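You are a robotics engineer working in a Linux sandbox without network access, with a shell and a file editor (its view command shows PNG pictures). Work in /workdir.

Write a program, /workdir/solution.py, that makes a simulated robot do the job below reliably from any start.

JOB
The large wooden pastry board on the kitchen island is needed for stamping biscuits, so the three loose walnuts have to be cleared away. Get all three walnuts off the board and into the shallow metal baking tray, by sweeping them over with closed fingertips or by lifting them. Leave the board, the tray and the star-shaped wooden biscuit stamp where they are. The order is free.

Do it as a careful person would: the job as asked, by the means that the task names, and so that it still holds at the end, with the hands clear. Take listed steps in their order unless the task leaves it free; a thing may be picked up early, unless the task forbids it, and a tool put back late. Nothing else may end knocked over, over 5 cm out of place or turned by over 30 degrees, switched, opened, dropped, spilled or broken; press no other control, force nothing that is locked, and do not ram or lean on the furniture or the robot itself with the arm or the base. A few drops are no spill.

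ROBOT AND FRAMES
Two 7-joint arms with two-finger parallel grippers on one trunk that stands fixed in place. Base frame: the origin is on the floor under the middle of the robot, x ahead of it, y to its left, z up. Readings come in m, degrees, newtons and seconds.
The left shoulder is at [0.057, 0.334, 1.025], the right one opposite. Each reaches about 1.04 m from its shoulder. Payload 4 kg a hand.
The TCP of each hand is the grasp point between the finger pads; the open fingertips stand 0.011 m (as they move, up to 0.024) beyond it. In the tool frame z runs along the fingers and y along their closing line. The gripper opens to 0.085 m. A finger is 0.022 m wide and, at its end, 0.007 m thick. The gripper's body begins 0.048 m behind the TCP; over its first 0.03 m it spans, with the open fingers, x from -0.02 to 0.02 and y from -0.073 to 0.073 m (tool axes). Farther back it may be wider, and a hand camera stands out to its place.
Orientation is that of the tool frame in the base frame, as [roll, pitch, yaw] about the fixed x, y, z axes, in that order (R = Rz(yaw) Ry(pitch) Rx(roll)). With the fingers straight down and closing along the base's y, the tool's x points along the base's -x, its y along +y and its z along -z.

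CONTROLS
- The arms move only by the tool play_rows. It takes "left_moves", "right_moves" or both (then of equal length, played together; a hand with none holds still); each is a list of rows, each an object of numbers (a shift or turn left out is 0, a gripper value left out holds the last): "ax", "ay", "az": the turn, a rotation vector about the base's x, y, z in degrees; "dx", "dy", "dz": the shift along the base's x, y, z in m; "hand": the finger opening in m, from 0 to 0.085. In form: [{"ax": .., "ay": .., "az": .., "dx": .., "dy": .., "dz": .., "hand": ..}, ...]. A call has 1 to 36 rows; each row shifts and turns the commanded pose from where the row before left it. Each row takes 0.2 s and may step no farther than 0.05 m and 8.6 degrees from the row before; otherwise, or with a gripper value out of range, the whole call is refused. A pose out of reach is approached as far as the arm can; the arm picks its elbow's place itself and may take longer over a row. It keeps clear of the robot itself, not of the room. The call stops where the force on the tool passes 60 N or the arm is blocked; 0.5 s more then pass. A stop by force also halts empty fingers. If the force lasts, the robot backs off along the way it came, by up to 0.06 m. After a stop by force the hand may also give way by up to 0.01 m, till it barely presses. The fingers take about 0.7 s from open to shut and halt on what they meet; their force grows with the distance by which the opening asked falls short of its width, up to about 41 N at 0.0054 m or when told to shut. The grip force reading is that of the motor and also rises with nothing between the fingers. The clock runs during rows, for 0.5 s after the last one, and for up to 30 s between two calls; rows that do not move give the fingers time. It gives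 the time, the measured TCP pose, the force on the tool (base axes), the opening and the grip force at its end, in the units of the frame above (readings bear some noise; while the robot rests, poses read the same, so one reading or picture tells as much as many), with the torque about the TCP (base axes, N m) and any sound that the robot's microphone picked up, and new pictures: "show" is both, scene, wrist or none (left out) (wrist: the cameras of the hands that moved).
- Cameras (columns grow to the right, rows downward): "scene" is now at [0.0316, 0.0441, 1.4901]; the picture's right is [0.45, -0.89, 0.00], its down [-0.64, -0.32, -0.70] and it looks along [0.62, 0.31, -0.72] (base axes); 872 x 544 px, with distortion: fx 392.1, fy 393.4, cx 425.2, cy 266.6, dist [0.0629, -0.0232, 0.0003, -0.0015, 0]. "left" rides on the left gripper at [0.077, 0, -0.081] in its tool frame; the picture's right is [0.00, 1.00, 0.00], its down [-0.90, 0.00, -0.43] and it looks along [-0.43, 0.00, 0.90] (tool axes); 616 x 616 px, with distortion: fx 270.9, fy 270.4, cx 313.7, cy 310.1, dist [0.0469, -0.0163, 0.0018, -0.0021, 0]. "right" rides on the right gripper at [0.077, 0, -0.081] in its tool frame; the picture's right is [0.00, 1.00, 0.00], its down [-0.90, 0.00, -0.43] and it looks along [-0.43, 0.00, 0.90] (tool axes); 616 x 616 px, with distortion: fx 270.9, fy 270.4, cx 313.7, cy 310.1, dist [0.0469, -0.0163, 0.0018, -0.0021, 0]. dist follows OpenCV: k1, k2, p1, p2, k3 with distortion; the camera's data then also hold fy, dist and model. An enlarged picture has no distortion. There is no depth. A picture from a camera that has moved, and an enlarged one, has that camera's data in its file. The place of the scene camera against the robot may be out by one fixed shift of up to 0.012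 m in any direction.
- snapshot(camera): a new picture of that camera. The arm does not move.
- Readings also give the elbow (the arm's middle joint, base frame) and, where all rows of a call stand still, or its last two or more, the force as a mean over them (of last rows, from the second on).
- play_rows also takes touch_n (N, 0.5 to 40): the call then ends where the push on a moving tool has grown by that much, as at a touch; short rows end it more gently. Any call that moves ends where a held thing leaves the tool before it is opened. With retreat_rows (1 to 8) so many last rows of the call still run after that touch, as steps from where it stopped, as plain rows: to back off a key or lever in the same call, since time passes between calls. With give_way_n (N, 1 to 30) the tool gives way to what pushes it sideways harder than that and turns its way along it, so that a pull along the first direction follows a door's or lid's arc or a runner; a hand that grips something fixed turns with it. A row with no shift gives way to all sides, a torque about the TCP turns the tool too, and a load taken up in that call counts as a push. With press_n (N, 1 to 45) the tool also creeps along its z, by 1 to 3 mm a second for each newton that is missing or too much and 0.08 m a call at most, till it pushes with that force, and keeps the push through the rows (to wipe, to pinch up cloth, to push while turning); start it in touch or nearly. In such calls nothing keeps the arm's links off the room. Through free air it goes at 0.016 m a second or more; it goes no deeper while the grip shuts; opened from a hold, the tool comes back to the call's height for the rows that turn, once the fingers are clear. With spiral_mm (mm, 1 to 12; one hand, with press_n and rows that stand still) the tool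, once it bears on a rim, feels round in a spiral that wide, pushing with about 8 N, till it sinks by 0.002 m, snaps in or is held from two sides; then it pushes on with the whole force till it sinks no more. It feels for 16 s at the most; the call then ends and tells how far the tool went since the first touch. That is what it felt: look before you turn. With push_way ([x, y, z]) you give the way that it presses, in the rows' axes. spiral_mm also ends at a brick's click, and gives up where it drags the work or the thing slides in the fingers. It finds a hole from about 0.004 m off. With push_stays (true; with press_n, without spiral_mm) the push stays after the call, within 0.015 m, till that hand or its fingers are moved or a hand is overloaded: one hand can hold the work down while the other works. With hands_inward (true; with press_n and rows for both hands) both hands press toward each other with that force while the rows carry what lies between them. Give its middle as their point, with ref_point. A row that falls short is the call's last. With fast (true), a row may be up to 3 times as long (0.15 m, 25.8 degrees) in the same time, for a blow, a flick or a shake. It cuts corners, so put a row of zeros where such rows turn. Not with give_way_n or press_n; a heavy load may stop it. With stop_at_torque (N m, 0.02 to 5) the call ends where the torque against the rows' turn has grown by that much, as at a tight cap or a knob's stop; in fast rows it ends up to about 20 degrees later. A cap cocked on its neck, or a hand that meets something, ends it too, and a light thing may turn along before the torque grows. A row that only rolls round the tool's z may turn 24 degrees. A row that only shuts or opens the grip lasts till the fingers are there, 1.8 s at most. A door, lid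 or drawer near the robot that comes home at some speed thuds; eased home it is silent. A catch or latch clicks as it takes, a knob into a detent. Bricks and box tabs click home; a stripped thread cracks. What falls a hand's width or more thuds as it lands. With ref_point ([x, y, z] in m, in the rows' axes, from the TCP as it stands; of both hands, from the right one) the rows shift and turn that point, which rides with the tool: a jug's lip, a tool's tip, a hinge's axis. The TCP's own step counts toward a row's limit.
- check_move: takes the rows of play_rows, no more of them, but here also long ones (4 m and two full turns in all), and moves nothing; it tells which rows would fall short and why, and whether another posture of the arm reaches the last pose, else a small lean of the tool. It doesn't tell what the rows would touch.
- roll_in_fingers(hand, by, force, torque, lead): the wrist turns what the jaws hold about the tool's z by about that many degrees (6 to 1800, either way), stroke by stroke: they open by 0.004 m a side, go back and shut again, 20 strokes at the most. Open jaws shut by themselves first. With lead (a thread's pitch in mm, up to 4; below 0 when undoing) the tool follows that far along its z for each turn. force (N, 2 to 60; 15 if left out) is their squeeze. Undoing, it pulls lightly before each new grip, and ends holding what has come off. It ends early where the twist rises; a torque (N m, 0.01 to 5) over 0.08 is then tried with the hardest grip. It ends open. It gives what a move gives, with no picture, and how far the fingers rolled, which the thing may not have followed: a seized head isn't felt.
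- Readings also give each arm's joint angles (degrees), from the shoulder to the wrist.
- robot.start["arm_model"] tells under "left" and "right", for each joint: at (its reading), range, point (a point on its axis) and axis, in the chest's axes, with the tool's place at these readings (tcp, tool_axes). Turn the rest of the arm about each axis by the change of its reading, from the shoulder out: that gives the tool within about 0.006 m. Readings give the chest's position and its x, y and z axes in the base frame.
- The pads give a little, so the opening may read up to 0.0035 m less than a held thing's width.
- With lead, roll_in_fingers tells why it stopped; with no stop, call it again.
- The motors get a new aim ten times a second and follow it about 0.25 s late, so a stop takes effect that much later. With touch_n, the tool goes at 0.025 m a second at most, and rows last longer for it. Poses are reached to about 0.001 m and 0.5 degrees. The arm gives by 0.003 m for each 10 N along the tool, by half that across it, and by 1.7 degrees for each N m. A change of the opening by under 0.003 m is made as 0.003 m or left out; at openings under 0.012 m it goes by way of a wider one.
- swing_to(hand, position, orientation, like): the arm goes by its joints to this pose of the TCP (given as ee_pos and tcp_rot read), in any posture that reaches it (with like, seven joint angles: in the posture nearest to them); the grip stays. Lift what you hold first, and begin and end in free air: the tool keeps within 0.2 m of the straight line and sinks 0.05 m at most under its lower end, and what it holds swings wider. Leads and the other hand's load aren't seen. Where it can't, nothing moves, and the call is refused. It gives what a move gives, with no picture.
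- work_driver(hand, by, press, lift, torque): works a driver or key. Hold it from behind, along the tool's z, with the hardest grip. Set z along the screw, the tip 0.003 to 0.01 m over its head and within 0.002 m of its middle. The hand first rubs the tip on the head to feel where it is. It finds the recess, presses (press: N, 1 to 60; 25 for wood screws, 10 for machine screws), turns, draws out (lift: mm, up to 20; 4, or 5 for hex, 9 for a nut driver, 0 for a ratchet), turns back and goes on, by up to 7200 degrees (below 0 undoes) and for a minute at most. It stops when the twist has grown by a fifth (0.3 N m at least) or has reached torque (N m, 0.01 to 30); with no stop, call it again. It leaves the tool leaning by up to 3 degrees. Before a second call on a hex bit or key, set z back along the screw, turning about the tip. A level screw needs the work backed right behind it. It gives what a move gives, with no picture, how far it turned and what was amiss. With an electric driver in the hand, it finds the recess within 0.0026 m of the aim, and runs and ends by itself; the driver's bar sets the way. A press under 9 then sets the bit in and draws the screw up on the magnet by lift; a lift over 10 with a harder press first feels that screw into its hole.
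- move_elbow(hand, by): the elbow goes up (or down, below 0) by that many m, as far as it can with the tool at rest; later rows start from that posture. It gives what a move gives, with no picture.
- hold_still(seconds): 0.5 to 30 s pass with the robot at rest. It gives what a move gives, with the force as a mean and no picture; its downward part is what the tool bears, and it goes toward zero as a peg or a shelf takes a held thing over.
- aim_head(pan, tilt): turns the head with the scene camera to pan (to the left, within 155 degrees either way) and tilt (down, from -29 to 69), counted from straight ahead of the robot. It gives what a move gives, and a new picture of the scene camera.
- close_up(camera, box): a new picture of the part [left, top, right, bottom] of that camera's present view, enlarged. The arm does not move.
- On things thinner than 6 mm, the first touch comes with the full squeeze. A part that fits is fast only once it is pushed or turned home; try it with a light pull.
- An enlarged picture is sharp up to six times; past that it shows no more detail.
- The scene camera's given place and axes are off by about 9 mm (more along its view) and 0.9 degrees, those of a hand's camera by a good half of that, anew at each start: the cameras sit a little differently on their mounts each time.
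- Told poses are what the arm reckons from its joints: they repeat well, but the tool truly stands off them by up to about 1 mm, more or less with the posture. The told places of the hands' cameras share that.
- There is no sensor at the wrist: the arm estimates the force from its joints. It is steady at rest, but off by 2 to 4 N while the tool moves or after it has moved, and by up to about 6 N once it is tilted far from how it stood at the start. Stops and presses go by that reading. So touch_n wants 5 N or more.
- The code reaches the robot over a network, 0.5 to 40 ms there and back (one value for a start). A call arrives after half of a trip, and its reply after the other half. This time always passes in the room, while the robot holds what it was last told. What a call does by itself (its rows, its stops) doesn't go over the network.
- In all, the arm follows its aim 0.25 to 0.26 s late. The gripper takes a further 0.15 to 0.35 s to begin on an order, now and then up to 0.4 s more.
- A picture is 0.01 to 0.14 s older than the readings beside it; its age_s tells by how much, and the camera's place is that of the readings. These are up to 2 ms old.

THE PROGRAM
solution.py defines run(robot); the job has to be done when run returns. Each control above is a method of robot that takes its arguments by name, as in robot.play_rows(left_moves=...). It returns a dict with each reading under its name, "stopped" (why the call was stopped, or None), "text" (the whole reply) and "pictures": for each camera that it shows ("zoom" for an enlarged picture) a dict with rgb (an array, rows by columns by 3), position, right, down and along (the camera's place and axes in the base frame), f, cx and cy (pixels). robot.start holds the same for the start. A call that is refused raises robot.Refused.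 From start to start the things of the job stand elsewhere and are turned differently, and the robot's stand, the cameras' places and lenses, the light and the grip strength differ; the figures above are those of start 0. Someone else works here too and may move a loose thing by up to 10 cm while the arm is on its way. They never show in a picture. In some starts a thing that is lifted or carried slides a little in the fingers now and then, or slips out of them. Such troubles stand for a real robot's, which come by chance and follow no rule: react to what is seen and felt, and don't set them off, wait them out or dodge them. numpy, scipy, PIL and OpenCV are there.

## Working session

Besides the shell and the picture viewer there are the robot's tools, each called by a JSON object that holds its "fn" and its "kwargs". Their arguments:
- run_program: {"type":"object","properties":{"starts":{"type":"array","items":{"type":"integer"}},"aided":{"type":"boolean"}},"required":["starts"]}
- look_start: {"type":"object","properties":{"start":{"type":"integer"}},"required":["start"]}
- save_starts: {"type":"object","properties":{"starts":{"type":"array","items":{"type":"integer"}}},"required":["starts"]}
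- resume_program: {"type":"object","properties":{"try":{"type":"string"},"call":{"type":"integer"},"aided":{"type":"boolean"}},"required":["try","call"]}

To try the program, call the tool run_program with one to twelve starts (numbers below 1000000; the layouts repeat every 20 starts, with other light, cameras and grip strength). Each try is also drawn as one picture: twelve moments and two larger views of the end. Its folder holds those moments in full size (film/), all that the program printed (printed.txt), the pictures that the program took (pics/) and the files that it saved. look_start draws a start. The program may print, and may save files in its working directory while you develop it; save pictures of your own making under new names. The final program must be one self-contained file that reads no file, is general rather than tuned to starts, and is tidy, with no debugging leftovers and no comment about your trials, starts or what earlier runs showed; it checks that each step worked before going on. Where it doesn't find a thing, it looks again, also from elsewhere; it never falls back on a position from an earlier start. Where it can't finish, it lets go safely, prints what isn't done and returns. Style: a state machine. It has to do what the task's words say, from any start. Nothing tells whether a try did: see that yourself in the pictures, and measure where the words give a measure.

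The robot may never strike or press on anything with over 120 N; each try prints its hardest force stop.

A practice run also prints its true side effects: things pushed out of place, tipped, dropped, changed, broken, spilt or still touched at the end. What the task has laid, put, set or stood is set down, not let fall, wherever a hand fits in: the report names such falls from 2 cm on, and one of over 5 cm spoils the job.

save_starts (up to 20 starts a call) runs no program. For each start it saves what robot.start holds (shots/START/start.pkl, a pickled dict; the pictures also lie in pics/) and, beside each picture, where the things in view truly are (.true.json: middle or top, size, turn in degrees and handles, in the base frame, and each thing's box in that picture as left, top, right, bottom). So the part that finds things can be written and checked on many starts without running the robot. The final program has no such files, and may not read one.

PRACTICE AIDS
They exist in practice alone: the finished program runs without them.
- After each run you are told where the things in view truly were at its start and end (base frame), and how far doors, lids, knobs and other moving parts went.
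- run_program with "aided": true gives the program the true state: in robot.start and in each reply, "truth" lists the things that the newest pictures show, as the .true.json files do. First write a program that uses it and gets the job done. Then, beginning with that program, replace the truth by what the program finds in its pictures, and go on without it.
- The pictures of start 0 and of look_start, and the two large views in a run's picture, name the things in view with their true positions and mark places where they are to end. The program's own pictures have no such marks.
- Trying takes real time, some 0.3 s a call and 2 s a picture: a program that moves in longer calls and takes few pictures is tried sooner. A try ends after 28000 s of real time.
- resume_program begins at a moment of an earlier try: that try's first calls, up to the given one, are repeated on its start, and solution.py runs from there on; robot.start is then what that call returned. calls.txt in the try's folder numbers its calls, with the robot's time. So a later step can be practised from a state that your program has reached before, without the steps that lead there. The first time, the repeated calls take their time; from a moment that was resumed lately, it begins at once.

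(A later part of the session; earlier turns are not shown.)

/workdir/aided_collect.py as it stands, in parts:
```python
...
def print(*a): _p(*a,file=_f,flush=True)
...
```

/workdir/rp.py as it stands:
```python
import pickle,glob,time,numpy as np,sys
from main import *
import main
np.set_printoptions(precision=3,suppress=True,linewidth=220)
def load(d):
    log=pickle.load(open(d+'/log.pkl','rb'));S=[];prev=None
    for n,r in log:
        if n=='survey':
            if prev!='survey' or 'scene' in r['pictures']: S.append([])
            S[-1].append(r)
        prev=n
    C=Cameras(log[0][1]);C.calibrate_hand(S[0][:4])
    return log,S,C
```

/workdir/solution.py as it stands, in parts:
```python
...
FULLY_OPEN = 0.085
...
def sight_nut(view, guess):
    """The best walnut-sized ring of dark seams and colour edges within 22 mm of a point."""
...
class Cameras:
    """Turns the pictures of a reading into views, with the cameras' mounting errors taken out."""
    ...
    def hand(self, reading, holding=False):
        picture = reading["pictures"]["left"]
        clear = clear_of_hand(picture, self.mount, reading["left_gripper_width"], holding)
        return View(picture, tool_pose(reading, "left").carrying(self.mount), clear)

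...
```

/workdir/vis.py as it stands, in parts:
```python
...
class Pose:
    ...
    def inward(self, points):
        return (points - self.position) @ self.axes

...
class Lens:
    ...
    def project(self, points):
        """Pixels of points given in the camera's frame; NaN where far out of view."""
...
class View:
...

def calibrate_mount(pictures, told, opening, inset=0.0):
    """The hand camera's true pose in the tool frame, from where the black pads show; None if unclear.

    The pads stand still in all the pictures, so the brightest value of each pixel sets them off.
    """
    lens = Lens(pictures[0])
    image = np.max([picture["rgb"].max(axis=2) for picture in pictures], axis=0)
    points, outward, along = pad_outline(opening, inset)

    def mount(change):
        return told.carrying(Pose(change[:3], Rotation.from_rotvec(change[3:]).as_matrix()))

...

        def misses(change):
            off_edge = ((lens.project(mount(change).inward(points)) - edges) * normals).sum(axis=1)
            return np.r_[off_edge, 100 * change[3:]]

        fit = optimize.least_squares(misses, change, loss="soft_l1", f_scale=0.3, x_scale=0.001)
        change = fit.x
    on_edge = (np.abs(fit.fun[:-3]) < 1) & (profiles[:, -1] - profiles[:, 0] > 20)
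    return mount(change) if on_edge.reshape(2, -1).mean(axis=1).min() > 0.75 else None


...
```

```bash
cd /workdir && cat > m2.py <<'E'
from rp import *
import re
for d in sorted(sum([glob.glob(a) for a in sys.argv[1:]],[])):
    log,S,C=load(d)
    T=open(d+'/trace.txt').read().split('\n');out=[]
    for i,l in enumerate(T):
        if l.strip().startswith('nut [') and 'play_rows' in T[i-1]:
            k=int(T[i-1].split()[0]);p=np.array(list(map(float,re.search(r'nut \[([^\]]*)\]',l).group(1).split())))
            r=log[k][1]
            if 'left' in (r.get('pictures') or {}): out.append(sight_nut(C.hand(r),p).outline)
    F=[np.linalg.norm(r['left_ft_force']) for n,r in log if n in('reach','grip')]
    print(d[-3:],np.array(out).round(2),'maxF %.1f'%max(F,default=0),'w',np.array([r['left_gripper_width'] for n,r in log if n=='grip']),[r['left_finger_force'] for n,r in log if n=='grip'],flush=True)
E
python m2.py 'runs/009_*' 'runs/008_*' 'runs/007_*'
```

```text
300 [0.28 0.25 0.33 0.29 0.26 0.19 0.28 0.24] maxF 5.2 w [0.034 0.034 0.034 0.045 0.045 0.    0.035 0.032 0.032 0.032 0.032 0.045 0.045 0.    0.031] [38.7, 38.9, 38.9, 0.2, 0.1, 31.2, 36.8, 39.1, 39.0, 38.7, 38.8, 0.1, 0.1, 31.3, 39.0]
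311 [0.04 0.31 0.24 0.25 0.18 0.28 0.25 0.35 0.27 0.29 0.23] maxF 2.9 w [0.033 0.033 0.033 0.045 0.045 0.    0.034 0.034 0.034 0.046 0.046 0.    0.033 0.034 0.031] [38.9, 38.6, 39.0, 0.1, 0.0, 32.0, 39.9, 39.8, 39.2, 0.0, 0.1, 30.1, 39.8, 40.0, 39.5]
312 [0.28 0.27 0.3  0.27 0.26 0.18 0.19 0.25] maxF 4.4 w [0.034 0.034 0.034 0.045 0.045 0.    0.033 0.032 0.032 0.032 0.045 0.045 0.    0.034 0.034 0.034 0.034 0.045 0.045 0.   ] [36.9, 36.5, 36.5, 0.1, 0.1, 28.5, 36.0, 36.4, 37.1, 36.8, 0.0, 0.1, 25.4, 36.0, 35.9, 35.9, 36.4, 0.1, 0.0, 30.2]
314 [0.29 0.28 0.33 0.34 0.22 0.25 0.28 0.29 0.23 0.22] maxF 5.9 w [0.035 0.035 0.035 0.035 0.045 0.045 0.    0.034 0.034 0.034 0.045 0.045 0.    0.031 0.037 0.031] [28.8, 28.3, 29.1, 29.0, 0.0, 0.0, 21.8, 28.5, 28.6, 28.7, 0.0, 0.1, 23.4, 29.0, 28.4, 28.9]
309 [0.29 0.27 0.29 0.23 0.28 0.25 0.32 0.32 0.3  0.21 0.29 0.3 ] maxF 4.6 w [0.033 0.033 0.033 0.033 0.045 0.045 0.031 0.031 0.031 0.031 0.045 0.045 0.029 0.029 0.029 0.045 0.045 0.    0.032 0.031 0.033] [32.8, 32.9, 32.9, 32.9, 0.0, 0.0, 31.9, 31.3, 31.6, 31.8, 0.1, 0.1, 32.8, 32.7, 33.0, 0.2, 0.1, 25.3, 32.8, 32.2, 33.2]
315 [0.28 0.28 0.31 0.29 0.29 0.32 0.31 0.28 0.26 0.27] maxF 4.7 w [0.031 0.031 0.031 0.031 0.045 0.045 0.033 0.033 0.033 0.033 0.045 0.045 0.032 0.032 0.031 0.045 0.045 0.    0.033 0.031] [36.4, 36.9, 37.1, 36.3, 0.0, 0.1, 36.7, 36.5, 36.9, 36.6, 0.0, 0.0, 37.0, 36.6, 36.8, 0.1, 0.0, 27.0, 36.2, 36.8]
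321 [0.28 0.27 0.28 0.25 0.29 0.29 0.26 0.26 0.31 0.23] maxF 3.9 w [0.032 0.032 0.032 0.032 0.045 0.045 0.031 0.031 0.031 0.031 0.045 0.045 0.033 0.032 0.031] [23.3, 23.7, 23.8, 23.1, 0.0, 0.0, 23.3, 24.3, 23.5, 23.7, 0.0, 0.0, 23.8, 22.9, 23.7]
334 [0.28 0.28 0.3  0.26 0.34 0.31 0.3  0.29 0.33 0.28] maxF 4.2 w [0.032 0.032 0.032 0.032 0.045 0.045 0.031 0.031 0.031 0.031 0.045 0.045 0.035 0.033 0.031] [37.5, 37.0, 37.0, 37.3, 0.0, 0.1, 36.9, 37.0, 36.8, 36.7, 0.1, 0.1, 36.6, 37.0, 37.0]
401 [0.29 0.27 0.31 0.3  0.28 0.23] maxF 2.7 w [0.033 0.033 0.031] [36.9, 37.6, 38.0]
402 [0.3  0.27 0.34 0.26 0.29 0.19] maxF 3.7 w [0.035 0.034 0.033] [26.9, 26.9, 26.8]
405 [0.31 0.3  0.31 0.27 0.28 0.2 ] maxF 1.9 w [0.035 0.034 0.032] [25.6, 25.6, 25.7]
411 [0.29 0.23 0.31 0.27 0.28 0.26] maxF 1.4 w [0.033 0.034 0.031] [43.3, 43.7, 44.1]
412 [0.34 0.27 0.31 0.29 0.27 0.21] maxF 2.3 w [0.034 0.033 0.031] [30.2, 28.7, 30.1]
413 [0.32 0.27 0.3  0.27 0.28 0.22] maxF 5.6 w [0.034 0.033 0.031] [34.6, 35.3, 35.5]
414 [0.29 0.28 0.28 0.32 0.26 0.23] maxF 2.1 w [0.034 0.033 0.031] [42.2, 44.8, 44.7]
415 [0.32 0.29 0.3  0.33 0.27 0.23] maxF 3.3 w [0.034 0.032 0.031] [30.9, 30.6, 30.8]
416 [0.3  0.26 0.33 0.29 0.29 0.2 ] maxF 4.8 w [0.033 0.034 0.031] [28.1, 27.9, 28.3]
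417 [0.33 0.25 0.29 0.31 0.28 0.22] maxF 2.4 w [0.034 0.033 0.031] [23.7, 23.6, 24.1]
418 [0.34 0.27 0.32 0.25 0.31 0.22] maxF 2.6 w [0.034 0.033 0.032] [28.8, 28.9, 28.8]
419 [0.32 0.27 0.29 0.25 0.3  0.18] maxF 2.5 w [0.036 0.034 0.033] [24.9, 24.9, 24.7]
```

{"fn": "run_program", "kwargs": {"starts": [10523,73104,5546,91287,640028,33369,777770,123451,250012,864213,4094,999995]}}

```text
start 10523: the program ran to its end; ended at 157 s after 49 calls; force stops 0; side effects: none; picture: runs/010_start10523/film.png
truly, at the start (base frame, m): walnut middle [0.575, 0.082, 0.979], turned -90.0 degrees; baking tray middle [0.64, 0.335, 0.944], turned -3.0 degrees; walnut middle [0.705, 0.062, 0.978], turned -90.0 degrees; walnut middle [0.615, -0.028, 0.978], turned -90.0 degrees; pastry board middle [0.725, -0.088, 0.949], turned -90.0 degrees; star biscuit stamp middle [0.785, -0.141, 0.988], turned -90.0 degrees
truly, at the end (base frame, m): walnut middle [0.636, 0.336, 0.955], turned -63.0 degrees; baking tray middle [0.64, 0.335, 0.944], turned -3.0 degrees; walnut middle [0.717, 0.346, 0.954], turned -66.0 degrees; walnut middle [0.674, 0.265, 0.954], turned -62.0 degrees; sugar pot middle [0.339, -0.57, 1.139], turned -85.0 degrees; pastry board middle [0.725, -0.088, 0.949], turned -90.0 degrees; star biscuit stamp middle [0.785, -0.141, 0.988], turned -90.0 degrees
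truly, parts that move: island upper right drawer slides from 0 (shut) to 440 (open) mm: 0 at the start, 0 to 0 on the way, 0 at the end; island upper left drawer slides from 0 (shut) to 440 (open) mm: 0 at the start, 0 to 0 on the way, 0 at the end
Done: all three walnuts lie in the tray.

start 73104: the program ran to its end; ended at 157 s after 49 calls; force stops 0; side effects: none; picture: runs/010_start73104/film.png
truly, at the start (base frame, m): walnut middle [0.575, 0.056, 0.979], turned -90.0 degrees; baking tray middle [0.669, 0.396, 0.944], turned 154.0 degrees; walnut middle [0.705, 0.036, 0.978], turned -90.0 degrees; walnut middle [0.615, -0.054, 0.978], turned -90.0 degrees; pastry board middle [0.725, -0.114, 0.949], turned -90.0 degrees
truly, at the end (base frame, m): walnut middle [0.667, 0.396, 0.955], turned -55.0 degrees; baking tray middle [0.669, 0.396, 0.944], turned 154.0 degrees; walnut middle [0.737, 0.356, 0.954], turned -63.0 degrees; walnut middle [0.667, 0.316, 0.954], turned -53.0 degrees; sugar pot middle [0.339, -0.62, 1.139], turned -85.0 degrees; pastry board middle [0.725, -0.114, 0.949], turned -90.0 degrees; star biscuit stamp middle [0.785, -0.167, 0.988], turned -90.0 degrees
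truly, parts that move: island upper right drawer slides from 0 (shut) to 440 (open) mm: 0 at the start, 0 to 0 on the way, 0 at the end; island upper left drawer slides from 0 (shut) to 440 (open) mm: 0 at the start, 0 to 0 on the way, 0 at the end
Done: all three walnuts lie in the tray.

start 5546: the program ran to its end; ended at 159 s after 49 calls; force stops 0; side effects: none; picture: runs/010_start5546/film.png
truly, at the start (base frame, m): walnut middle [0.575, -0.015, 0.979], turned -90.0 degrees; baking tray middle [0.689, 0.31, 0.944], turned -14.0 degrees; walnut middle [0.705, -0.035, 0.978], turned -90.0 degrees; walnut middle [0.615, -0.125, 0.978], turned -90.0 degrees; pastry board middle [0.725, -0.185, 0.949], turned -90.0 degrees; star biscuit stamp middle [0.785, -0.238, 0.988], turned -90.0 degrees
truly, at the end (base frame, m): walnut middle [0.69, 0.312, 0.955], turned -57.0 degrees; baking tray middle [0.689, 0.31, 0.944], turned -14.0 degrees; walnut middle [0.741, 0.247, 0.954], turned -67.0 degrees; walnut middle [0.77, 0.332, 0.954], turned -48.0 degrees; sugar pot middle [0.339, -0.62, 1.139], turned -85.0 degrees; pastry board middle [0.725, -0.185, 0.949], turned -90.0 degrees; star biscuit stamp middle [0.785, -0.238, 0.988], turned -90.0 degrees
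truly, parts that move: island upper right drawer slides from 0 (shut) to 440 (open) mm: 0 at the start, 0 to 0 on the way, 0 at the end; island upper left drawer slides from 0 (shut) to 440 (open) mm: 0 at the start, 0 to 0 on the way, 0 at the end
Done: all three walnuts lie in the tray.

start 91287: the program ran to its end; ended at 156 s after 49 calls; force stops 0; side effects: none; picture: runs/010_start91287/film.png
truly, at the start (base frame, m): walnut middle [0.484, -0.065, 0.979], turned -90.0 degrees; baking tray middle [0.55, 0.228, 0.944], turned -1.0 degrees; walnut middle [0.614, -0.085, 0.978], turned -90.0 degrees; walnut middle [0.524, -0.175, 0.978], turned -90.0 degrees; pastry board middle [0.634, -0.235, 0.949], turned -90.0 degrees; star biscuit stamp middle [0.694, -0.288, 0.988], turned -90.0 degrees
truly, at the end (base frame, m): walnut middle [0.546, 0.227, 0.955], turned -59.0 degrees; baking tray middle [0.55, 0.228, 0.944], turned -1.0 degrees; walnut middle [0.616, 0.267, 0.954], turned -53.0 degrees; walnut middle [0.587, 0.156, 0.954], turned -62.0 degrees; sugar pot middle [0.289, -0.57, 1.139], turned -85.0 degrees; pastry board middle [0.634, -0.235, 0.949], turned -90.0 degrees; star biscuit stamp middle [0.694, -0.288, 0.988], turned -90.0 degrees; biscuit barrel lid middle [0.531, -0.605, 1.28], turned -43.0 degrees; biscuit barrel middle [0.531, -0.605, 1.172], turned -145.0 degrees
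truly, parts that move: island upper right drawer slides from 0 (shut) to 440 (open) mm: 0 at the start, 0 to 0 on the way, 0 at the end; island upper left drawer slides from 0 (shut) to 440 (open) mm: 0 at the start, 0 to 0 on the way, 0 at the end
Done: all three walnuts lie in the tray.

start 640028: the program ran to its end; ended at 157 s after 49 calls; force stops 0; side effects: none; picture: runs/010_start640028/film.png
truly, at the start (base frame, m): walnut middle [0.532, -0.065, 0.979], turned -90.0 degrees; baking tray middle [0.667, 0.265, 0.944], turned 162.0 degrees; walnut middle [0.662, -0.085, 0.978], turned -90.0 degrees; walnut middle [0.572, -0.175, 0.978], turned -90.0 degrees; pastry board middle [0.682, -0.235, 0.949], turned -90.0 degrees; star biscuit stamp middle [0.742, -0.288, 0.988], turned -90.0 degrees
truly, at the end (base frame, m): walnut middle [0.746, 0.284, 0.955], turned -53.0 degrees; baking tray middle [0.667, 0.265, 0.944], turned 162.0 degrees; walnut middle [0.668, 0.262, 0.954], turned -61.0 degrees; walnut middle [0.686, 0.184, 0.954], turned -59.0 degrees; sugar pot middle [0.339, -0.57, 1.139], turned -85.0 degrees; pastry board middle [0.682, -0.235, 0.949], turned -90.0 degrees; star biscuit stamp middle [0.742, -0.288, 0.988], turned -90.0 degrees
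truly, parts that move: island upper right drawer slides from 0 (shut) to 440 (open) mm: 0 at the start, 0 to 0 on the way, 0 at the end; island upper left drawer slides from 0 (shut) to 440 (open) mm: 0 at the start, 0 to 0 on the way, 0 at the end
Done: all three walnuts lie in the tray.

start 33369: the program ran to its end; ended at 152 s after 49 calls; force stops 0; side effects: none; picture: runs/010_start33369/film.png
truly, at the start (base frame, m): walnut middle [0.45, -0.065, 0.979], turned -90.0 degrees; baking tray middle [0.555, 0.16, 0.944], turned 0.0 degrees; walnut middle [0.58, -0.085, 0.978], turned -90.0 degrees; walnut middle [0.49, -0.175, 0.978], turned -90.0 degrees; pastry board middle [0.6, -0.235, 0.949], turned -90.0 degrees; star biscuit stamp middle [0.66, -0.288, 0.988], turned -90.0 degrees
truly, at the end (base frame, m): walnut middle [0.631, 0.163, 0.955], turned -62.0 degrees; baking tray middle [0.555, 0.16, 0.944], turned 0.0 degrees; walnut middle [0.551, 0.163, 0.954], turned -70.0 degrees; walnut middle [0.591, 0.093, 0.954], turned -68.0 degrees; sugar pot middle [0.289, -0.57, 1.139], turned -85.0 degrees; pastry board middle [0.6, -0.235, 0.949], turned -90.0 degrees; star biscuit stamp middle [0.66, -0.288, 0.988], turned -90.0 degrees; biscuit barrel lid middle [0.531, -0.605, 1.28], turned -43.0 degrees; biscuit barrel middle [0.531, -0.605, 1.172], turned -145.0 degrees
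truly, parts that move: island upper right drawer slides from 0 (shut) to 440 (open) mm: 0 at the start, 0 to 0 on the way, 0 at the end
Done: all three walnuts lie in the tray.

start 777770: the program ran to its end; ended at 157 s after 49 calls; force stops 0; side effects: none; picture: runs/010_start777770/film.png
truly, at the start (base frame, m): walnut middle [0.503, -0.065, 0.979], turned -90.0 degrees; baking tray middle [0.611, 0.197, 0.944], turned 173.0 degrees; walnut middle [0.633, -0.085, 0.978], turned -90.0 degrees; walnut middle [0.543, -0.175, 0.978], turned -90.0 degrees; pastry board middle [0.653, -0.235, 0.949], turned -90.0 degrees
truly, at the end (base frame, m): walnut middle [0.65, 0.126, 0.955], turned -66.0 degrees; baking tray middle [0.611, 0.197, 0.944], turned 173.0 degrees; walnut middle [0.609, 0.197, 0.954], turned -64.0 degrees; walnut middle [0.681, 0.236, 0.954], turned -57.0 degrees; sugar pot middle [0.339, -0.57, 1.139], turned -85.0 degrees; pastry board middle [0.653, -0.235, 0.949], turned -90.0 degrees; star biscuit stamp middle [0.713, -0.288, 0.988], turned -90.0 degrees
truly, parts that move: island upper right drawer slides from 0 (shut) to 440 (open) mm: 0 at the start, 0 to 0 on the way, 0 at the end
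Done: all three walnuts lie in the tray.

start 123451: the program ran to its end; ended at 161 s after 49 calls; force stops 0; side effects: none; picture: runs/010_start123451/film.png
truly, at the start (base frame, m): walnut middle [0.553, -0.015, 0.979], turned -90.0 degrees; baking tray middle [0.684, 0.299, 0.944], turned 177.0 degrees; walnut middle [0.683, -0.035, 0.978], turned -90.0 degrees; walnut middle [0.593, -0.125, 0.978], turned -90.0 degrees; pastry board middle [0.703, -0.185, 0.949], turned -90.0 degrees
truly, at the end (base frame, m): walnut middle [0.733, 0.244, 0.955], turned -61.0 degrees; baking tray middle [0.684, 0.299, 0.944], turned 177.0 degrees; walnut middle [0.684, 0.304, 0.954], turned -61.0 degrees; walnut middle [0.743, 0.364, 0.954], turned -45.0 degrees; glass trivet middle [0.389, -0.52, 1.191], turned -80.0 degrees; sugar pot middle [0.389, -0.52, 1.139], turned -85.0 degrees; pastry board middle [0.703, -0.185, 0.949], turned -90.0 degrees; star biscuit stamp middle [0.763, -0.238, 0.988], turned -90.0 degrees
truly, parts that move: island upper right drawer slides from 0 (shut) to 440 (open) mm: 0 at the start, 0 to 0 on the way, 0 at the end; island upper left drawer slides from 0 (shut) to 440 (open) mm: 0 at the start, 0 to 0 on the way, 0 at the end
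Done: all three walnuts lie in the tray.

start 250012: the program ran to its end; ended at 192 s after 54 calls; force stops 0; side effects: none; picture: runs/010_start250012/film.png
truly, at the start (base frame, m): walnut middle [0.596, -0.065, 0.979], turned -90.0 degrees; baking tray middle [0.711, 0.211, 0.944], turned -166.0 degrees; walnut middle [0.726, -0.085, 0.978], turned -90.0 degrees; walnut middle [0.636, -0.175, 0.978], turned -90.0 degrees
truly, at the end (base frame, m): walnut middle [0.707, 0.212, 0.955], turned -64.0 degrees; baking tray middle [0.711, 0.211, 0.944], turned -166.0 degrees; walnut middle [0.767, 0.161, 0.954], turned -71.0 degrees; walnut middle [0.776, 0.251, 0.954], turned -53.0 degrees; sugar pot middle [0.289, -0.57, 1.139], turned -85.0 degrees; pastry board middle [0.746, -0.235, 0.949], turned -90.0 degrees; biscuit barrel lid middle [0.531, -0.605, 1.28], turned -43.0 degrees; biscuit barrel middle [0.531, -0.605, 1.172], turned -145.0 degrees
truly, parts that move: island upper right drawer slides from 0 (shut) to 440 (open) mm: 0 at the start, 0 to 0 on the way, 0 at the end
Done: all three walnuts lie in the tray.

start 864213: the program ran to its end; ended at 159 s after 49 calls; force stops 0; side effects: none; picture: runs/010_start864213/film.png
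truly, at the start (base frame, m): walnut middle [0.575, -0.016, 0.979], turned -90.0 degrees; baking tray middle [0.661, 0.308, 0.944], turned -81.0 degrees; walnut middle [0.705, -0.036, 0.978], turned -90.0 degrees; walnut middle [0.615, -0.126, 0.978], turned -90.0 degrees
truly, at the end (base frame, m): walnut middle [0.663, 0.313, 0.955], turned -54.0 degrees; baking tray middle [0.661, 0.308, 0.944], turned -81.0 degrees; walnut middle [0.663, 0.231, 0.954], turned -68.0 degrees; walnut middle [0.693, 0.392, 0.954], turned -42.0 degrees; sugar pot middle [0.339, -0.57, 1.139], turned -85.0 degrees; pastry board middle [0.725, -0.186, 0.949], turned -90.0 degrees; star biscuit stamp middle [0.785, -0.239, 0.988], turned -90.0 degrees
truly, parts that move: island upper right drawer slides from 0 (shut) to 440 (open) mm: 0 at the start, 0 to 0 on the way, 0 at the end; island upper left drawer slides from 0 (shut) to 440 (open) mm: 0 at the start, 0 to 0 on the way, 0 at the end
Done: all three walnuts lie in the tray.

start 4094: the program ran to its end; ended at 162 s after 49 calls; force stops 0; side effects: none; picture: runs/010_start4094/film.png
truly, at the start (base frame, m): walnut middle [0.655, -0.065, 0.979], turned -90.0 degrees; baking tray middle [0.766, 0.184, 0.944], turned -177.0 degrees; walnut middle [0.785, -0.085, 0.978], turned -90.0 degrees; walnut middle [0.695, -0.175, 0.978], turned -90.0 degrees
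truly, at the end (base frame, m): walnut middle [0.765, 0.185, 0.955], turned -63.0 degrees; baking tray middle [0.766, 0.184, 0.944], turned -177.0 degrees; walnut middle [0.845, 0.174, 0.954], turned -65.0 degrees; walnut middle [0.805, 0.254, 0.954], turned -55.0 degrees; sugar pot middle [0.339, -0.57, 1.139], turned -85.0 degrees
truly, parts that move: island upper right drawer slides from 0 (shut) to 440 (open) mm: 0 at the start, 0 to 0 on the way, 0 at the end
Done: all three walnuts lie in the tray.

start 999995: the program ran to its end; ended at 157 s after 50 calls; force stops 0; side effects: none; picture: runs/010_start999995/film.png
truly, at the start (base frame, m): walnut middle [0.624, -0.115, 0.979], turned -90.0 degrees; baking tray middle [0.729, 0.11, 0.944], turned 0.0 degrees; walnut middle [0.754, -0.135, 0.978], turned -90.0 degrees; walnut middle [0.664, -0.225, 0.978], turned -90.0 degrees
truly, at the end (base frame, m): walnut middle [0.73, 0.11, 0.955], turned -68.0 degrees; baking tray middle [0.729, 0.11, 0.944], turned 0.0 degrees; walnut middle [0.769, 0.04, 0.954], turned -72.0 degrees; walnut middle [0.779, 0.181, 0.954], turned -57.0 degrees
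truly, parts that move: island upper right drawer slides from 0 (shut) to 440 (open) mm: 0 at the start, 0 to 0 on the way, 0 at the end
Setback: the hand did not get over the tray.
Done: all three walnuts lie in the tray.
```

```bash
cd /workdir && cut -c1-330 runs/010_start999995/trace.txt | grep -n -B8 -A16 -E "^carry" | awk -F'[:-]' '!s[$1]++' | head -90; grep "board \[" runs/010_start250012/trace.txt; (python m1.py 'runs/010_start[1-3]*' > o1.txt &  python m1.py 'runs/010_start[4-9]*' > o2.txt; wait); cat o1.txt o2.txt
```

```text
14-    8 play_rows 31.8 [0.5934, -0.0901, 1.1242] [-179.8, -19.9, -38.6] F [0.4, 0.0, -1.2] w 0.0651 0.0 None 
15-    9 play_rows 33.5 [0.602, -0.0953, 1.0562] [179.8, -20.2, -38.0] F [0.6, -1.2, 0.7] w 0.0651 0.0 None 
16-      nut [ 0.623  -0.1135  0.9726] cost 0.17 z [ 0.27 -0.21 -0.94] y [-0.62 -0.78  0.  ] 0.065
17-reach
18-    10 play_rows 37.5 [0.6196, -0.1113, 0.9858] [179.8, -20.1, -38.5] F [1.2, 2.0, 0.5] w 0.0651 0.0 None 
19-      nut [ 0.623  -0.1135  0.9726] cost 0.17 z [ 0.27 -0.21 -0.94] y [-0.62 -0.78  0.  ] 0.065
20-grip
21-    11 play_rows 39.4 [0.6205, -0.111, 0.9891] [-179.9, -20.1, -38.4] F [2.7, 1.1, 1.7] w 0.0332 26.8 None 
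22:carry
23-    12 play_rows 40.9 [0.6194, -0.1119, 0.9976] [-180.0, -19.9, -38.4] F [2.1, 0.6, -4.5] w 0.0332 27.0 None 
24-    13 play_rows 44.6 [0.7269, 0.1135, 1.0] [-179.9, -19.7, -18.2] F [2.2, -0.2, -0.1] w 0.0332 27.1 None 
25-      spot [0.73  0.112 0.949]
26-check_tray
27-set_down
28-    14 play_rows 47.7 [0.7257, 0.1131, 0.9743] [179.8, -20.3, -18.2] F [1.2, 0.0, 1.4] w 0.0332 27.4 None 
29-    15 play_rows 49.7 [0.7258, 0.1132, 0.9651] [179.8, -20.2, -18.2] F [1.7, 1.0, 1.0] w 0.0332 26.3 stopped in row 7 (left hand): the force on the tool changed by as much as was asked; the commanded pose now lies on the row's line, as far along as the tool got 
30-release
31-    16 play_rows 50.8 [0.7258, 0.1132, 0.965] [179.8, -20.2, -18.2] F [2.0, 0.6, 0.4] w 0.0531 0.2 None 
32-withdraw
33-    17 play_rows 53.1 [0.7054, 0.12, 1.0813] [179.8, -20.2, -18.2] F [2.1, 1.4, -2.9] w 0.0531 0.1 None 
34-survey
35-    18 play_rows 57.0 [0.5001, 0.4093, 1.2609] [-179.8, -20.7, -10.3] F [1.4, -0.2, -2.2] w 0.0853 0.1 None 
36-    19 play_rows 59.5 [0.5003, 0.2203, 1.2795] [-180.0, -20.3, -5.1] F [0.7, 1.5, -2.3] w 0.0853 0.2 None 
37-    20 play_rows 62.0 [0.5399, 0.0201, 1.2596] [-180.0, -25.9, -27.8] F [-0.3, 1.2, -0.2] w 0.0853 0.1 None 
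38-    21 play_rows 64.2 [0.4699, -0.1098, 1.2404] [-179.9, -25.9, -49.7] F [0.6, 1.0, -0.9] w 0.0853 0.0 None 
--
43-    22 play_rows 79.0 [0.7032, -0.096, 1.1117] [-179.9, -35.2, -34.0] F [2.5, 1.1, -0.6] w 0.0651 0.1 None 
44-    23 play_rows 80.7 [0.7167, -0.106, 1.0463] [179.8, -34.7, -33.8] F [1.0, 1.6, 0.1] w 0.0651 0.0 None 
45-      nut [ 0.7545 -0.1329  0.9723] cost 0.67 z [ 0.48 -0.32 -0.82] y [-0.55 -0.83  0.  ] 0.065
46-reach
47-    24 play_rows 84.6 [0.7483, -0.1294, 0.9858] [-179.9, -35.1, -33.5] F [0.5, 0.9, 0.5] w 0.0651 0.1 None 
48-      nut [ 0.7535 -0.1329  0.9723] cost 0.67 z [ 0.48 -0.32 -0.82] y [-0.55 -0.83  0.  ] 0.065
49-grip
50-    25 play_rows 86.5 [0.7488, -0.1299, 0.9891] [-179.9, -35.4, -33.5] F [2.1, 1.5, 1.9] w 0.0323 27.3 None 
51:carry
52-    26 play_rows 88.0 [0.7489, -0.1292, 0.9966] [180.0, -35.2, -33.4] F [2.5, -0.1, -2.8] w 0.0323 27.4 None 
53-    27 play_rows 90.9 [0.7635, 0.0441, 1.0005] [179.9, -34.8, -22.3] F [1.9, -0.8, -0.1] w 0.0309 26.9 None 
54-      spot [0.77  0.042 0.948]
55-check_tray
56-set_down
57-    28 play_rows 94.1 [0.763, 0.0444, 0.9728] [-179.8, -35.2, -22.5] F [1.3, 0.9, 0.0] w 0.0309 26.8 None 
58-    29 play_rows 95.9 [0.7632, 0.0443, 0.965] [-179.9, -35.4, -22.4] F [2.3, 0.6, 1.0] w 0.0309 26.7 stopped in row 7 (left hand): the force on the tool changed by as much as was asked; the commanded pose now lies on the row's line, as far along as the tool got 
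59-release
60-    30 play_rows 97.0 [0.7632, 0.0443, 0.9649] [179.9, -34.9, -22.3] F [2.3, -0.1, -0.9] w 0.0512 0.1 None 
61-withdraw
62-    31 play_rows 99.3 [0.7316, 0.0575, 1.0745] [179.9, -34.9, -22.3] F [1.2, 1.2, -4.1] w 0.0512 0.0 None 
63-survey
64-    32 play_rows 103.6 [0.4995, 0.4102, 1.2597] [-179.8, -21.4, -10.1] F [0.4, 0.1, -1.8] w 0.0853 0.1 None 
65-    33 play_rows 106.1 [0.5005, 0.2198, 1.2797] [-180.0, -19.8, -5.0] F [1.0, 1.3, -1.9] w 0.0853 0.1 None 
66-    34 play_rows 108.7 [0.5397, 0.0198, 1.2603] [179.8, -25.9, -27.8] F [0.2, 1.0, -1.0] w 0.0853 0.0 None 
67-    35 play_rows 110.8 [0.4697, -0.1103, 1.2402] [-179.8, -26.3, -49.9] F [1.2, 1.2, -1.0] w 0.0853 0.1 None 
72-    36 play_rows 122.4 [0.6159, -0.1774, 1.1102] [-179.9, -34.6, -42.6] F [1.2, 1.3, 0.0] w 0.0651 0.0 None 
73-    37 play_rows 124.1 [0.6293, -0.1893, 1.0469] [-179.9, -35.3, -42.7] F [1.6, 1.6, -1.1] w 0.0651 0.1 None 
74-      nut [ 0.6664 -0.2231  0.9719] cost 0.67 z [ 0.42 -0.39 -0.82] y [-0.68 -0.74  0.  ] 0.065
75-reach
76-    38 play_rows 128.1 [0.6606, -0.2188, 0.9844] [179.6, -34.9, -42.3] F [1.3, 1.8, 0.4] w 0.0651 0.0 None 
77-      nut [ 0.6644 -0.2221  0.9719] cost 0.67 z [ 0.42 -0.39 -0.82] y [-0.68 -0.74  0.  ] 0.065
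78-grip
79-    39 play_rows 129.7 [0.6627, -0.2167, 0.9888] [180.0, -35.3, -42.1] F [3.1, 2.2, 3.4] w 0.0313 27.4 None 
80:carry
81-    40 play_rows 131.3 [0.6605, -0.2183, 0.9952] [179.7, -34.9, -42.1] F [0.7, 0.1, -2.8] w 0.0313 26.6 None 
82-      spot [0.78  0.182 0.948]
83:carry
84-    41 play_rows 132.6 [0.6608, -0.2182, 1.0002] [179.7, -34.9, -42.1] F [1.6, 0.3, -2.7] w 0.0313 26.8 None 
85-    42 play_rows 137.9 [0.7746, 0.1827, 0.9998] [-179.9, -34.9, -12.2] F [1.6, -0.6, -1.6] w 0.0313 27.4 None 
86-      spot [0.78  0.182 0.948]
87-check_tray
88-set_down
89-    43 play_rows 141.0 [0.7731, 0.1834, 0.9734] [-179.9, -35.0, -11.7] F [2.0, 0.6, -0.2] w 0.0313 26.9 None 
90-    44 play_rows 142.8 [0.7731, 0.1833, 0.9648] [-179.8, -35.4, -11.8] F [1.8, 0.1, 0.7] w 0.0313 26.5 stopped in row 7 (left hand): the force on the tool changed by as much as was asked; the commanded pose now lies on the row's line, as far along as the tool got 
91-release
92-    45 play_rows 144.1 [0.7732, 0.1834, 0.9648] [180.0, -34.9, -11.7] F [2.2, -0.4, -0.5] w 0.0517 0.1 None 
93-withdraw
94-    46 play_rows 146.4 [0.7395, 0.1905, 1.0744] [180.0, -34.9, -11.7] F [1.6, 1.7, -3.5] w 0.0517 0.0 None 
95-survey
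96-    47 play_rows 150.2 [0.5, 0.4108, 1.2602] [-179.8, -21.3, -10.2] F [3.3, -0.9, -2.3] w 0.0853 0.1 None 
97-    48 play_rows 152.7 [0.5001, 0.2193, 1.2796] [179.9, -19.9, -4.9] F [1.4, 1.7, -2.2] w 0.0853 0.0 None 
98-    49 play_rows 155.2 [0.5399, 0.0194, 1.2596] [-179.8, -26.1, -27.9] F [1.0, 2.3, -2.0] w 0.0853 0.1 None 
99-    50 play_rows 157.3 [0.4704, -0.1102, 1.2403] [179.8, -25.7, -50.1] F [2.0, 0.6, -1.9] w 0.0853 0.0 None 
      board [ 0.746 -0.232  0.964] 0.0 tray [0.706 0.212 0.954] 13.5 stamp [ 0.802 -0.284  1.019] nuts [ 0.634 -0.171  0.979] [ 0.723 -0.083  0.979] [ 0.595 -0.064  0.979] True True
      board [ 0.746 -0.232  0.964] 0.0 tray [0.706 0.212 0.954] 13.5 stamp [ 0.802 -0.284  1.019] nuts [0.704 0.213 0.955] [ 0.634 -0.171  0.979] [ 0.724 -0.082  0.979] True True
      board [ 0.746 -0.232  0.963] 0.0 tray [0.706 0.212 0.953] 13.5 stamp [ 0.802 -0.284  1.018] nuts [0.705 0.212 0.954] [0.766 0.163 0.954] [ 0.635 -0.172  0.978] True True
      board [ 0.746 -0.232  0.963] 0.0 tray [0.706 0.212 0.953] 13.5 stamp [ 0.802 -0.284  1.018] nuts [0.704 0.213 0.954] [0.766 0.164 0.954] [0.773 0.253 0.954] True True
523 [4, 4, 4, 4] cal True lvl +0 b 0.59 t 0.67 [0.32 0.29 0.28] pale -0.83 rgb [128.  95.  66.] dz [24. 24. 24.] close min -1.00
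451 [4, 4, 4, 4] cal True lvl -4 b 0.62 t 0.59 [0.32 0.32 0.23] pale -0.75 rgb [144. 114.  84.] dz [24. 24. 24.] close min -1.00
012 [9, 4, 4, 4] cal False lvl -13 b 0.62 t 0.77 [0.3  0.28 0.23] pale -0.79 rgb [136. 102.  71.] dz [23. 24. 24.] close min -1.00
369 [4, 4, 4, 4] cal True lvl -2 b 0.57 t 0.59 [0.35 0.33 0.25] pale -0.87 rgb [160. 112.  72.] dz [24. 26. 24.] close min -1.00
094 [4, 4, 4, 4] cal True lvl +1 b 0.58 t 0.82 [0.31 0.3  0.26] pale -0.77 rgb [142. 108.  79.] dz [24. 24. 24.] close min -1.00
546 [4, 4, 4, 4] cal True lvl +1 b 0.62 t 0.82 [0.32 0.28 0.27] pale -0.83 rgb [168. 127.  87.] dz [24. 24. 26.] close min -1.00
028 [4, 4, 4, 4] cal True lvl +2 b 0.54 t 0.68 [0.31 0.31 0.28] pale -0.90 rgb [133.  94.  63.] dz [24. 24. 28.] close min -1.00
104 [4, 4, 4, 4] cal True lvl -1 b 0.66 t 0.79 [0.34 0.3  0.29] pale -0.88 rgb [117.  84.  56.] dz [24. 24. 24.] close min -1.00
770 [4, 4, 4, 4] cal True lvl +1 b 0.60 t 0.60 [0.35 0.34 0.31] pale -0.85 rgb [100.  70.  46.] dz [24. 26. 26.] close min -1.00
213 [4, 4, 4, 4] cal True lvl -3 b 0.66 t 0.82 [0.31 0.28 0.26] pale -0.85 rgb [156. 116.  80.] dz [24. 24. 24.] close min -1.00
287 [4, 4, 4, 4] cal True lvl +2 b 0.57 t 0.57 [0.32 0.31 0.27] pale -0.78 rgb [156. 117.  79.] dz [24. 27. 24.] close min -1.00
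995 [4, 4, 4, 4] cal True lvl -5 b 0.56 t 0.72 [0.29 0.26 0.24] pale -0.75 rgb [128. 100.  73.] dz [24. 24. 24.] close min -1.00
```

View /workdir/runs/010_start999995/film.png

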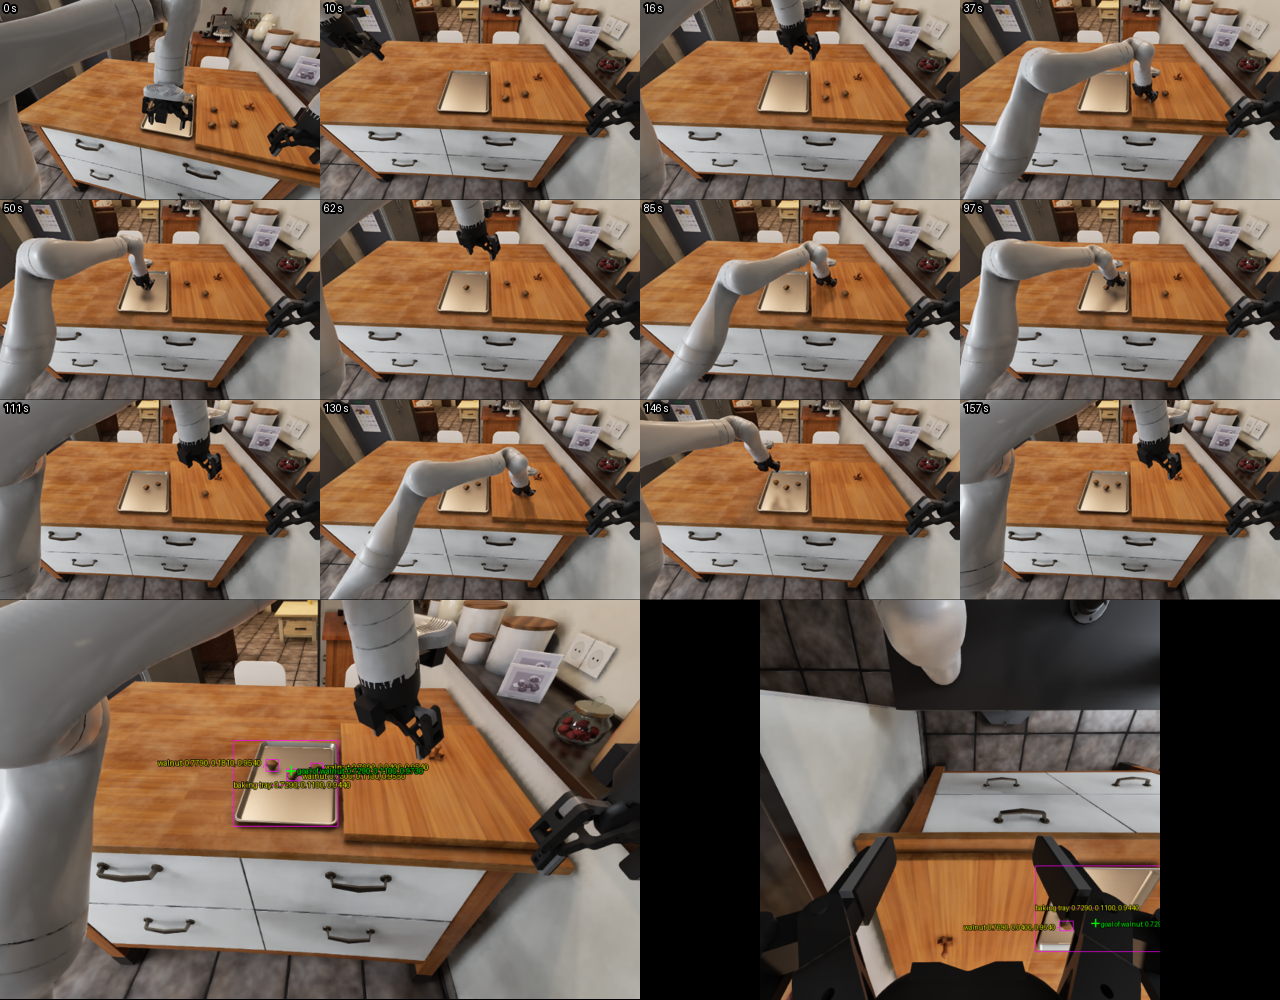

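```bash
cd /workdir && cat > c1.py <<'E'
from rp import *
import inspect
src=inspect.getsource(calibrate_mount).replace("return mount(change) if on_edge.reshape(2, -1).mean(axis=1).min() > 0.75 else None","return change,on_edge.reshape(2,-1).mean(axis=1),(np.abs(fit.fun[:-3])<1).mean(),np.percentile(profiles[:, -1] - profiles[:, 0],[10,50]),image,lens.project(mount(change).inward(points)),on_edge").replace('calibrate_mount','cm')
exec(src,main.__dict__)
for d in sorted(sum([glob.glob(a) for a in sys.argv[1:]],[])):
    log=pickle.load(open(d+'/log.pkl','rb'));R=[r for n,r in log if n=='survey'];C=Cameras(log[0][1])
    for k in ([4,9] if '250012' in d else [4]):
        rr=[log[0][1]]+R[:k]
        ch,oe,a,b,im,px,on=main.cm([r['pictures']['left'] for r in rr if abs(r['left_gripper_width']-FULLY_OPEN)<0.001],C.mount)
        print(d[-6:],k,ch*1e3,oe,a,b,np.array([r['left_gripper_width'] for r in rr[:5]])*1e3)
        if '250012' in d and k==4:
            m=cv2.cvtColor(cv2.resize(im,None,fx=2,fy=2),cv2.COLOR_GRAY2BGR)
            for p,o in zip(px,on): cv2.circle(m,tuple(np.round(p*2+.5).astype(int).tolist()),2,(0,255,0) if o else (0,0,255),-1)
            cv2.imwrite('m.png',m[500:1100])
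E
python c1.py 'runs/010_*' 'runs/009_*' 'runs/008_*' 'runs/007_*' 'runs/006_*'
```

```text
art200 4 [  4.437   1.055  -6.79    0.156  -2.528 -11.307] [1. 1.] 1.0 [156.613 176.445] [85.3 85.3 85.3 85.3 85.3]
art202 4 [  0.942  -3.86  -11.072   0.74   -0.323  18.756] [1.  0.9] 0.95 [ 97.191 128.573] [85.3 85.3 85.3 85.3 85.3]
art203 4 [ 1.091 -4.339 12.352 -0.236  0.86   5.838] [1. 1.] 1.0 [117.419 162.726] [85.1 85.1 85.1 85.1 85.1]
art204 4 [-3.466  3.789  3.303  0.457 -0.821 -7.774] [1. 1.] 1.0 [138.742 151.478] [85.1 85.1 85.1 85.1 85.1]
art205 4 [ 3.222  4.416  7.193  1.068 -3.311  0.66 ] [1. 1.] 1.0 [152.675 168.414] [85.2 85.2 85.2 85.2 85.2]
art206 4 [-4.062  0.292 -1.437  0.541 -0.7   -7.776] [1. 1.] 1.0 [147.571 166.389] [85.1 85.1 85.1 85.1 85.1]
art207 4 [  4.437  -1.511 -17.42   -0.78    0.643  -2.65 ] [1. 1.] 1.0 [150.233 166.223] [85.1 85.1 85.1 85.1 85.1]
art208 4 [-1.249  1.138  7.143 -3.048  3.888  8.146] [1. 1.] 1.0 [163.905 180.421] [85.3 85.3 85.3 85.3 85.3]
art209 4 [ 3.402 -0.988 -5.944 -1.391 -3.015  0.397] [1. 1.] 1.0 [133.552 140.206] [85.3 85.3 85.3 85.3 85.3]
art210 4 [ -5.878   1.714  -2.452  -0.678  -1.814 -13.693] [1. 1.] 1.0 [140.61  173.823] [85.3 85.3 85.3 85.3 85.3]
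art214 4 [-2.375  2.223 -8.767 -1.255 -2.921  0.692] [1. 1.] 1.0 [124.178 135.405] [85.2 85.2 85.2 85.2 85.2]
art217 4 [ 0.78  -6.922  2.636 -1.309  0.592  1.979] [1. 1.] 1.0 [131.155 158.239] [85.2 85.2 85.2 85.2 85.2]
art300 4 [ 5.678  2.596  1.141 -1.667  1.496  4.284] [1. 1.] 1.0 [147.664 169.613] [85.3 85.3 85.3 85.3 85.3]
art311 4 [ 0.232 -4.033  3.561 -0.467 -6.11  -1.7  ] [1. 1.] 1.0 [153.79  174.535] [85.2 85.2 85.2 85.2 85.2]
art312 4 [ -0.123   3.765 -18.131  -9.833  -6.577  -1.878] [1.  0.9] 0.95 [106.798 143.107] [85.1 85.1 85.1 85.1 85.1]
art314 4 [-0.602 -2.48   0.666  1.235  0.973 -0.508] [1. 1.] 1.0 [112.891 122.695] [85.1 85.1 85.1 85.1 85.1]
art309 4 [ 0.502 -0.141  3.792  0.191  1.582 -2.56 ] [1. 1.] 1.0 [137.588 153.902] [85.1 85.1 85.1 85.1 85.1]
art315 4 [ 0.145  2.272 -2.941  0.549 -0.891  0.669] [1. 1.] 1.0 [119.164 147.783] [85.1 85.1 85.1 85.1 85.1]
art321 4 [ 2.934  2.431  0.664 -1.397  2.143  7.029] [1.   0.85] 0.95 [ 30.212 151.745] [85.2 85.2 85.2 85.2 85.2]
art334 4 [-2.074  4.454  9.968 -0.714 -3.848 -0.388] [1. 1.] 1.0 [ 98.563 138.91 ] [85.1 85.1 85.1 85.1 85.1]
art401 4 [ 1.375  3.588  1.101 -0.642 -0.608 -2.182] [1. 1.] 1.0 [146.369 171.719] [85.3 85.3 85.3 85.3 85.3]
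art402 4 [ 0.107  3.502 -6.708 -5.1    1.965  8.789] [1. 1.] 1.0 [158.702 171.998] [85.3 85.3 85.3 85.3 85.3]
art405 4 [ 0.179  6.738  2.371 -2.079 -1.363 -6.946] [1. 1.] 1.0 [138.189 151.867] [85.2 85.2 85.2 85.2 85.2]
art411 4 [-4.709  4.562  0.929 -1.747 -1.385  5.751] [1. 1.] 1.0 [116.468 160.139] [85.3 85.3 85.3 85.3 85.3]
art412 4 [ 5.469  3.451 -3.269 -0.835 -0.462  7.05 ] [1. 1.] 1.0 [146.308 164.353] [85.1 85.1 85.1 85.1 85.1]
art413 4 [-7.685 -0.46  -0.66   0.556  1.639  5.429] [1. 1.] 1.0 [ 78.523 164.513] [85.3 85.3 85.3 85.3 85.3]
art414 4 [ 1.076  2.514 -7.838 -0.137  1.283 -1.429] [1. 1.] 1.0 [137.01  156.447] [85.1 85.1 85.1 85.1 85.1]
art415 4 [-1.644  6.18  -1.732  0.675  3.453  2.157] [1. 1.] 1.0 [ 66.251 147.387] [85.3 85.3 85.3 85.3 85.3]
art416 4 [-5.644  7.651 -4.956  0.431 -1.095 -5.843] [1. 1.] 1.0 [142.132 175.14 ] [85.2 85.2 85.2 85.2 85.2]
art417 4 [0.542 1.319 5.552 0.158 0.082 0.125] [1. 1.] 1.0 [138.453 167.362] [85.3 85.3 85.3 85.3 85.3]
art418 4 [-2.044 -0.23  -4.466 -1.273  0.276 -0.71 ] [1. 1.] 1.0 [146.981 156.921] [85.1 85.1 85.1 85.1 85.1]
art419 4 [-5.219 -0.588  0.964 -2.834  1.566  5.695] [1. 1.] 1.0 [136.707 180.331] [85.1 85.1 85.1 85.1 85.1]
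t10523 4 [-3.249  2.59   5.475 -0.652 -0.037  5.989] [1. 1.] 1.0 [148.939 161.578] [85.3 85.3 85.3 85.3 85.3]
123451 4 [ 0.951  0.759 -2.15  -0.41   2.402 -0.436] [1. 1.] 1.0 [144.003 189.562] [85.3 85.3 85.3 85.3 85.3]
250012 4 [ 5.647  3.406 -4.684 -0.068  3.035  0.523] [1.   0.75] 0.875 [ 80.63  150.645] [85.1 85.1 85.1 85.1 85.1]
250012 9 [ 5.521  3.516 -4.584  0.097  3.977  1.297] [1. 1.] 1.0 [109.293 155.815] [85.1 85.1 85.1 85.1 85.1]
t33369 4 [ 6.073  0.778 -0.855  0.824  0.725  7.009] [1. 1.] 1.0 [152.175 171.252] [85.3 85.3 85.3 85.3 85.3]
rt4094 4 [-2.214 -6.982  4.545 -1.584 -0.347  0.683] [1. 1.] 1.0 [ 82.493 138.678] [85.2 85.2 85.2 85.2 85.2]
rt5546 4 [ 1.455 -2.554 -4.398 -2.235  0.142  1.884] [1. 1.] 1.0 [156.848 176.234] [85.2 85.2 85.2 85.2 85.2]
640028 4 [-4.724  2.877  2.579 -2.912 -1.369  5.187] [1. 1.] 1.0 [136.684 144.234] [85.1 85.1 85.1 85.1 85.1]
t73104 4 [-0.63   5.655 -0.922 -0.252  0.947  3.52 ] [1. 1.] 1.0 [143.292 153.528] [85. 85. 85. 85. 85.]
777770 4 [ -0.941  -0.432 -10.166  -0.968  -1.855  -4.843] [1. 1.] 1.0 [111.922 126.923] [85.2 85.2 85.2 85.2 85.2]
864213 4 [-2.064 -3.012 -9.603 -0.393  0.865 -1.952] [1. 1.] 1.0 [136.346 165.485] [85.3 85.3 85.3 85.3 85.3]
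t91287 4 [ 0.449  5.201 13.296 -0.262 -0.251  2.06 ] [1. 1.] 1.0 [145.522 162.07 ] [85.1 85.1 85.1 85.1 85.1]
999995 4 [-1.168  2.278 -4.281 -0.841  2.703 -2.372] [1. 1.] 1.0 [ 92.992 143.28 ] [85.3 85.3 85.3 85.3 85.3]
```

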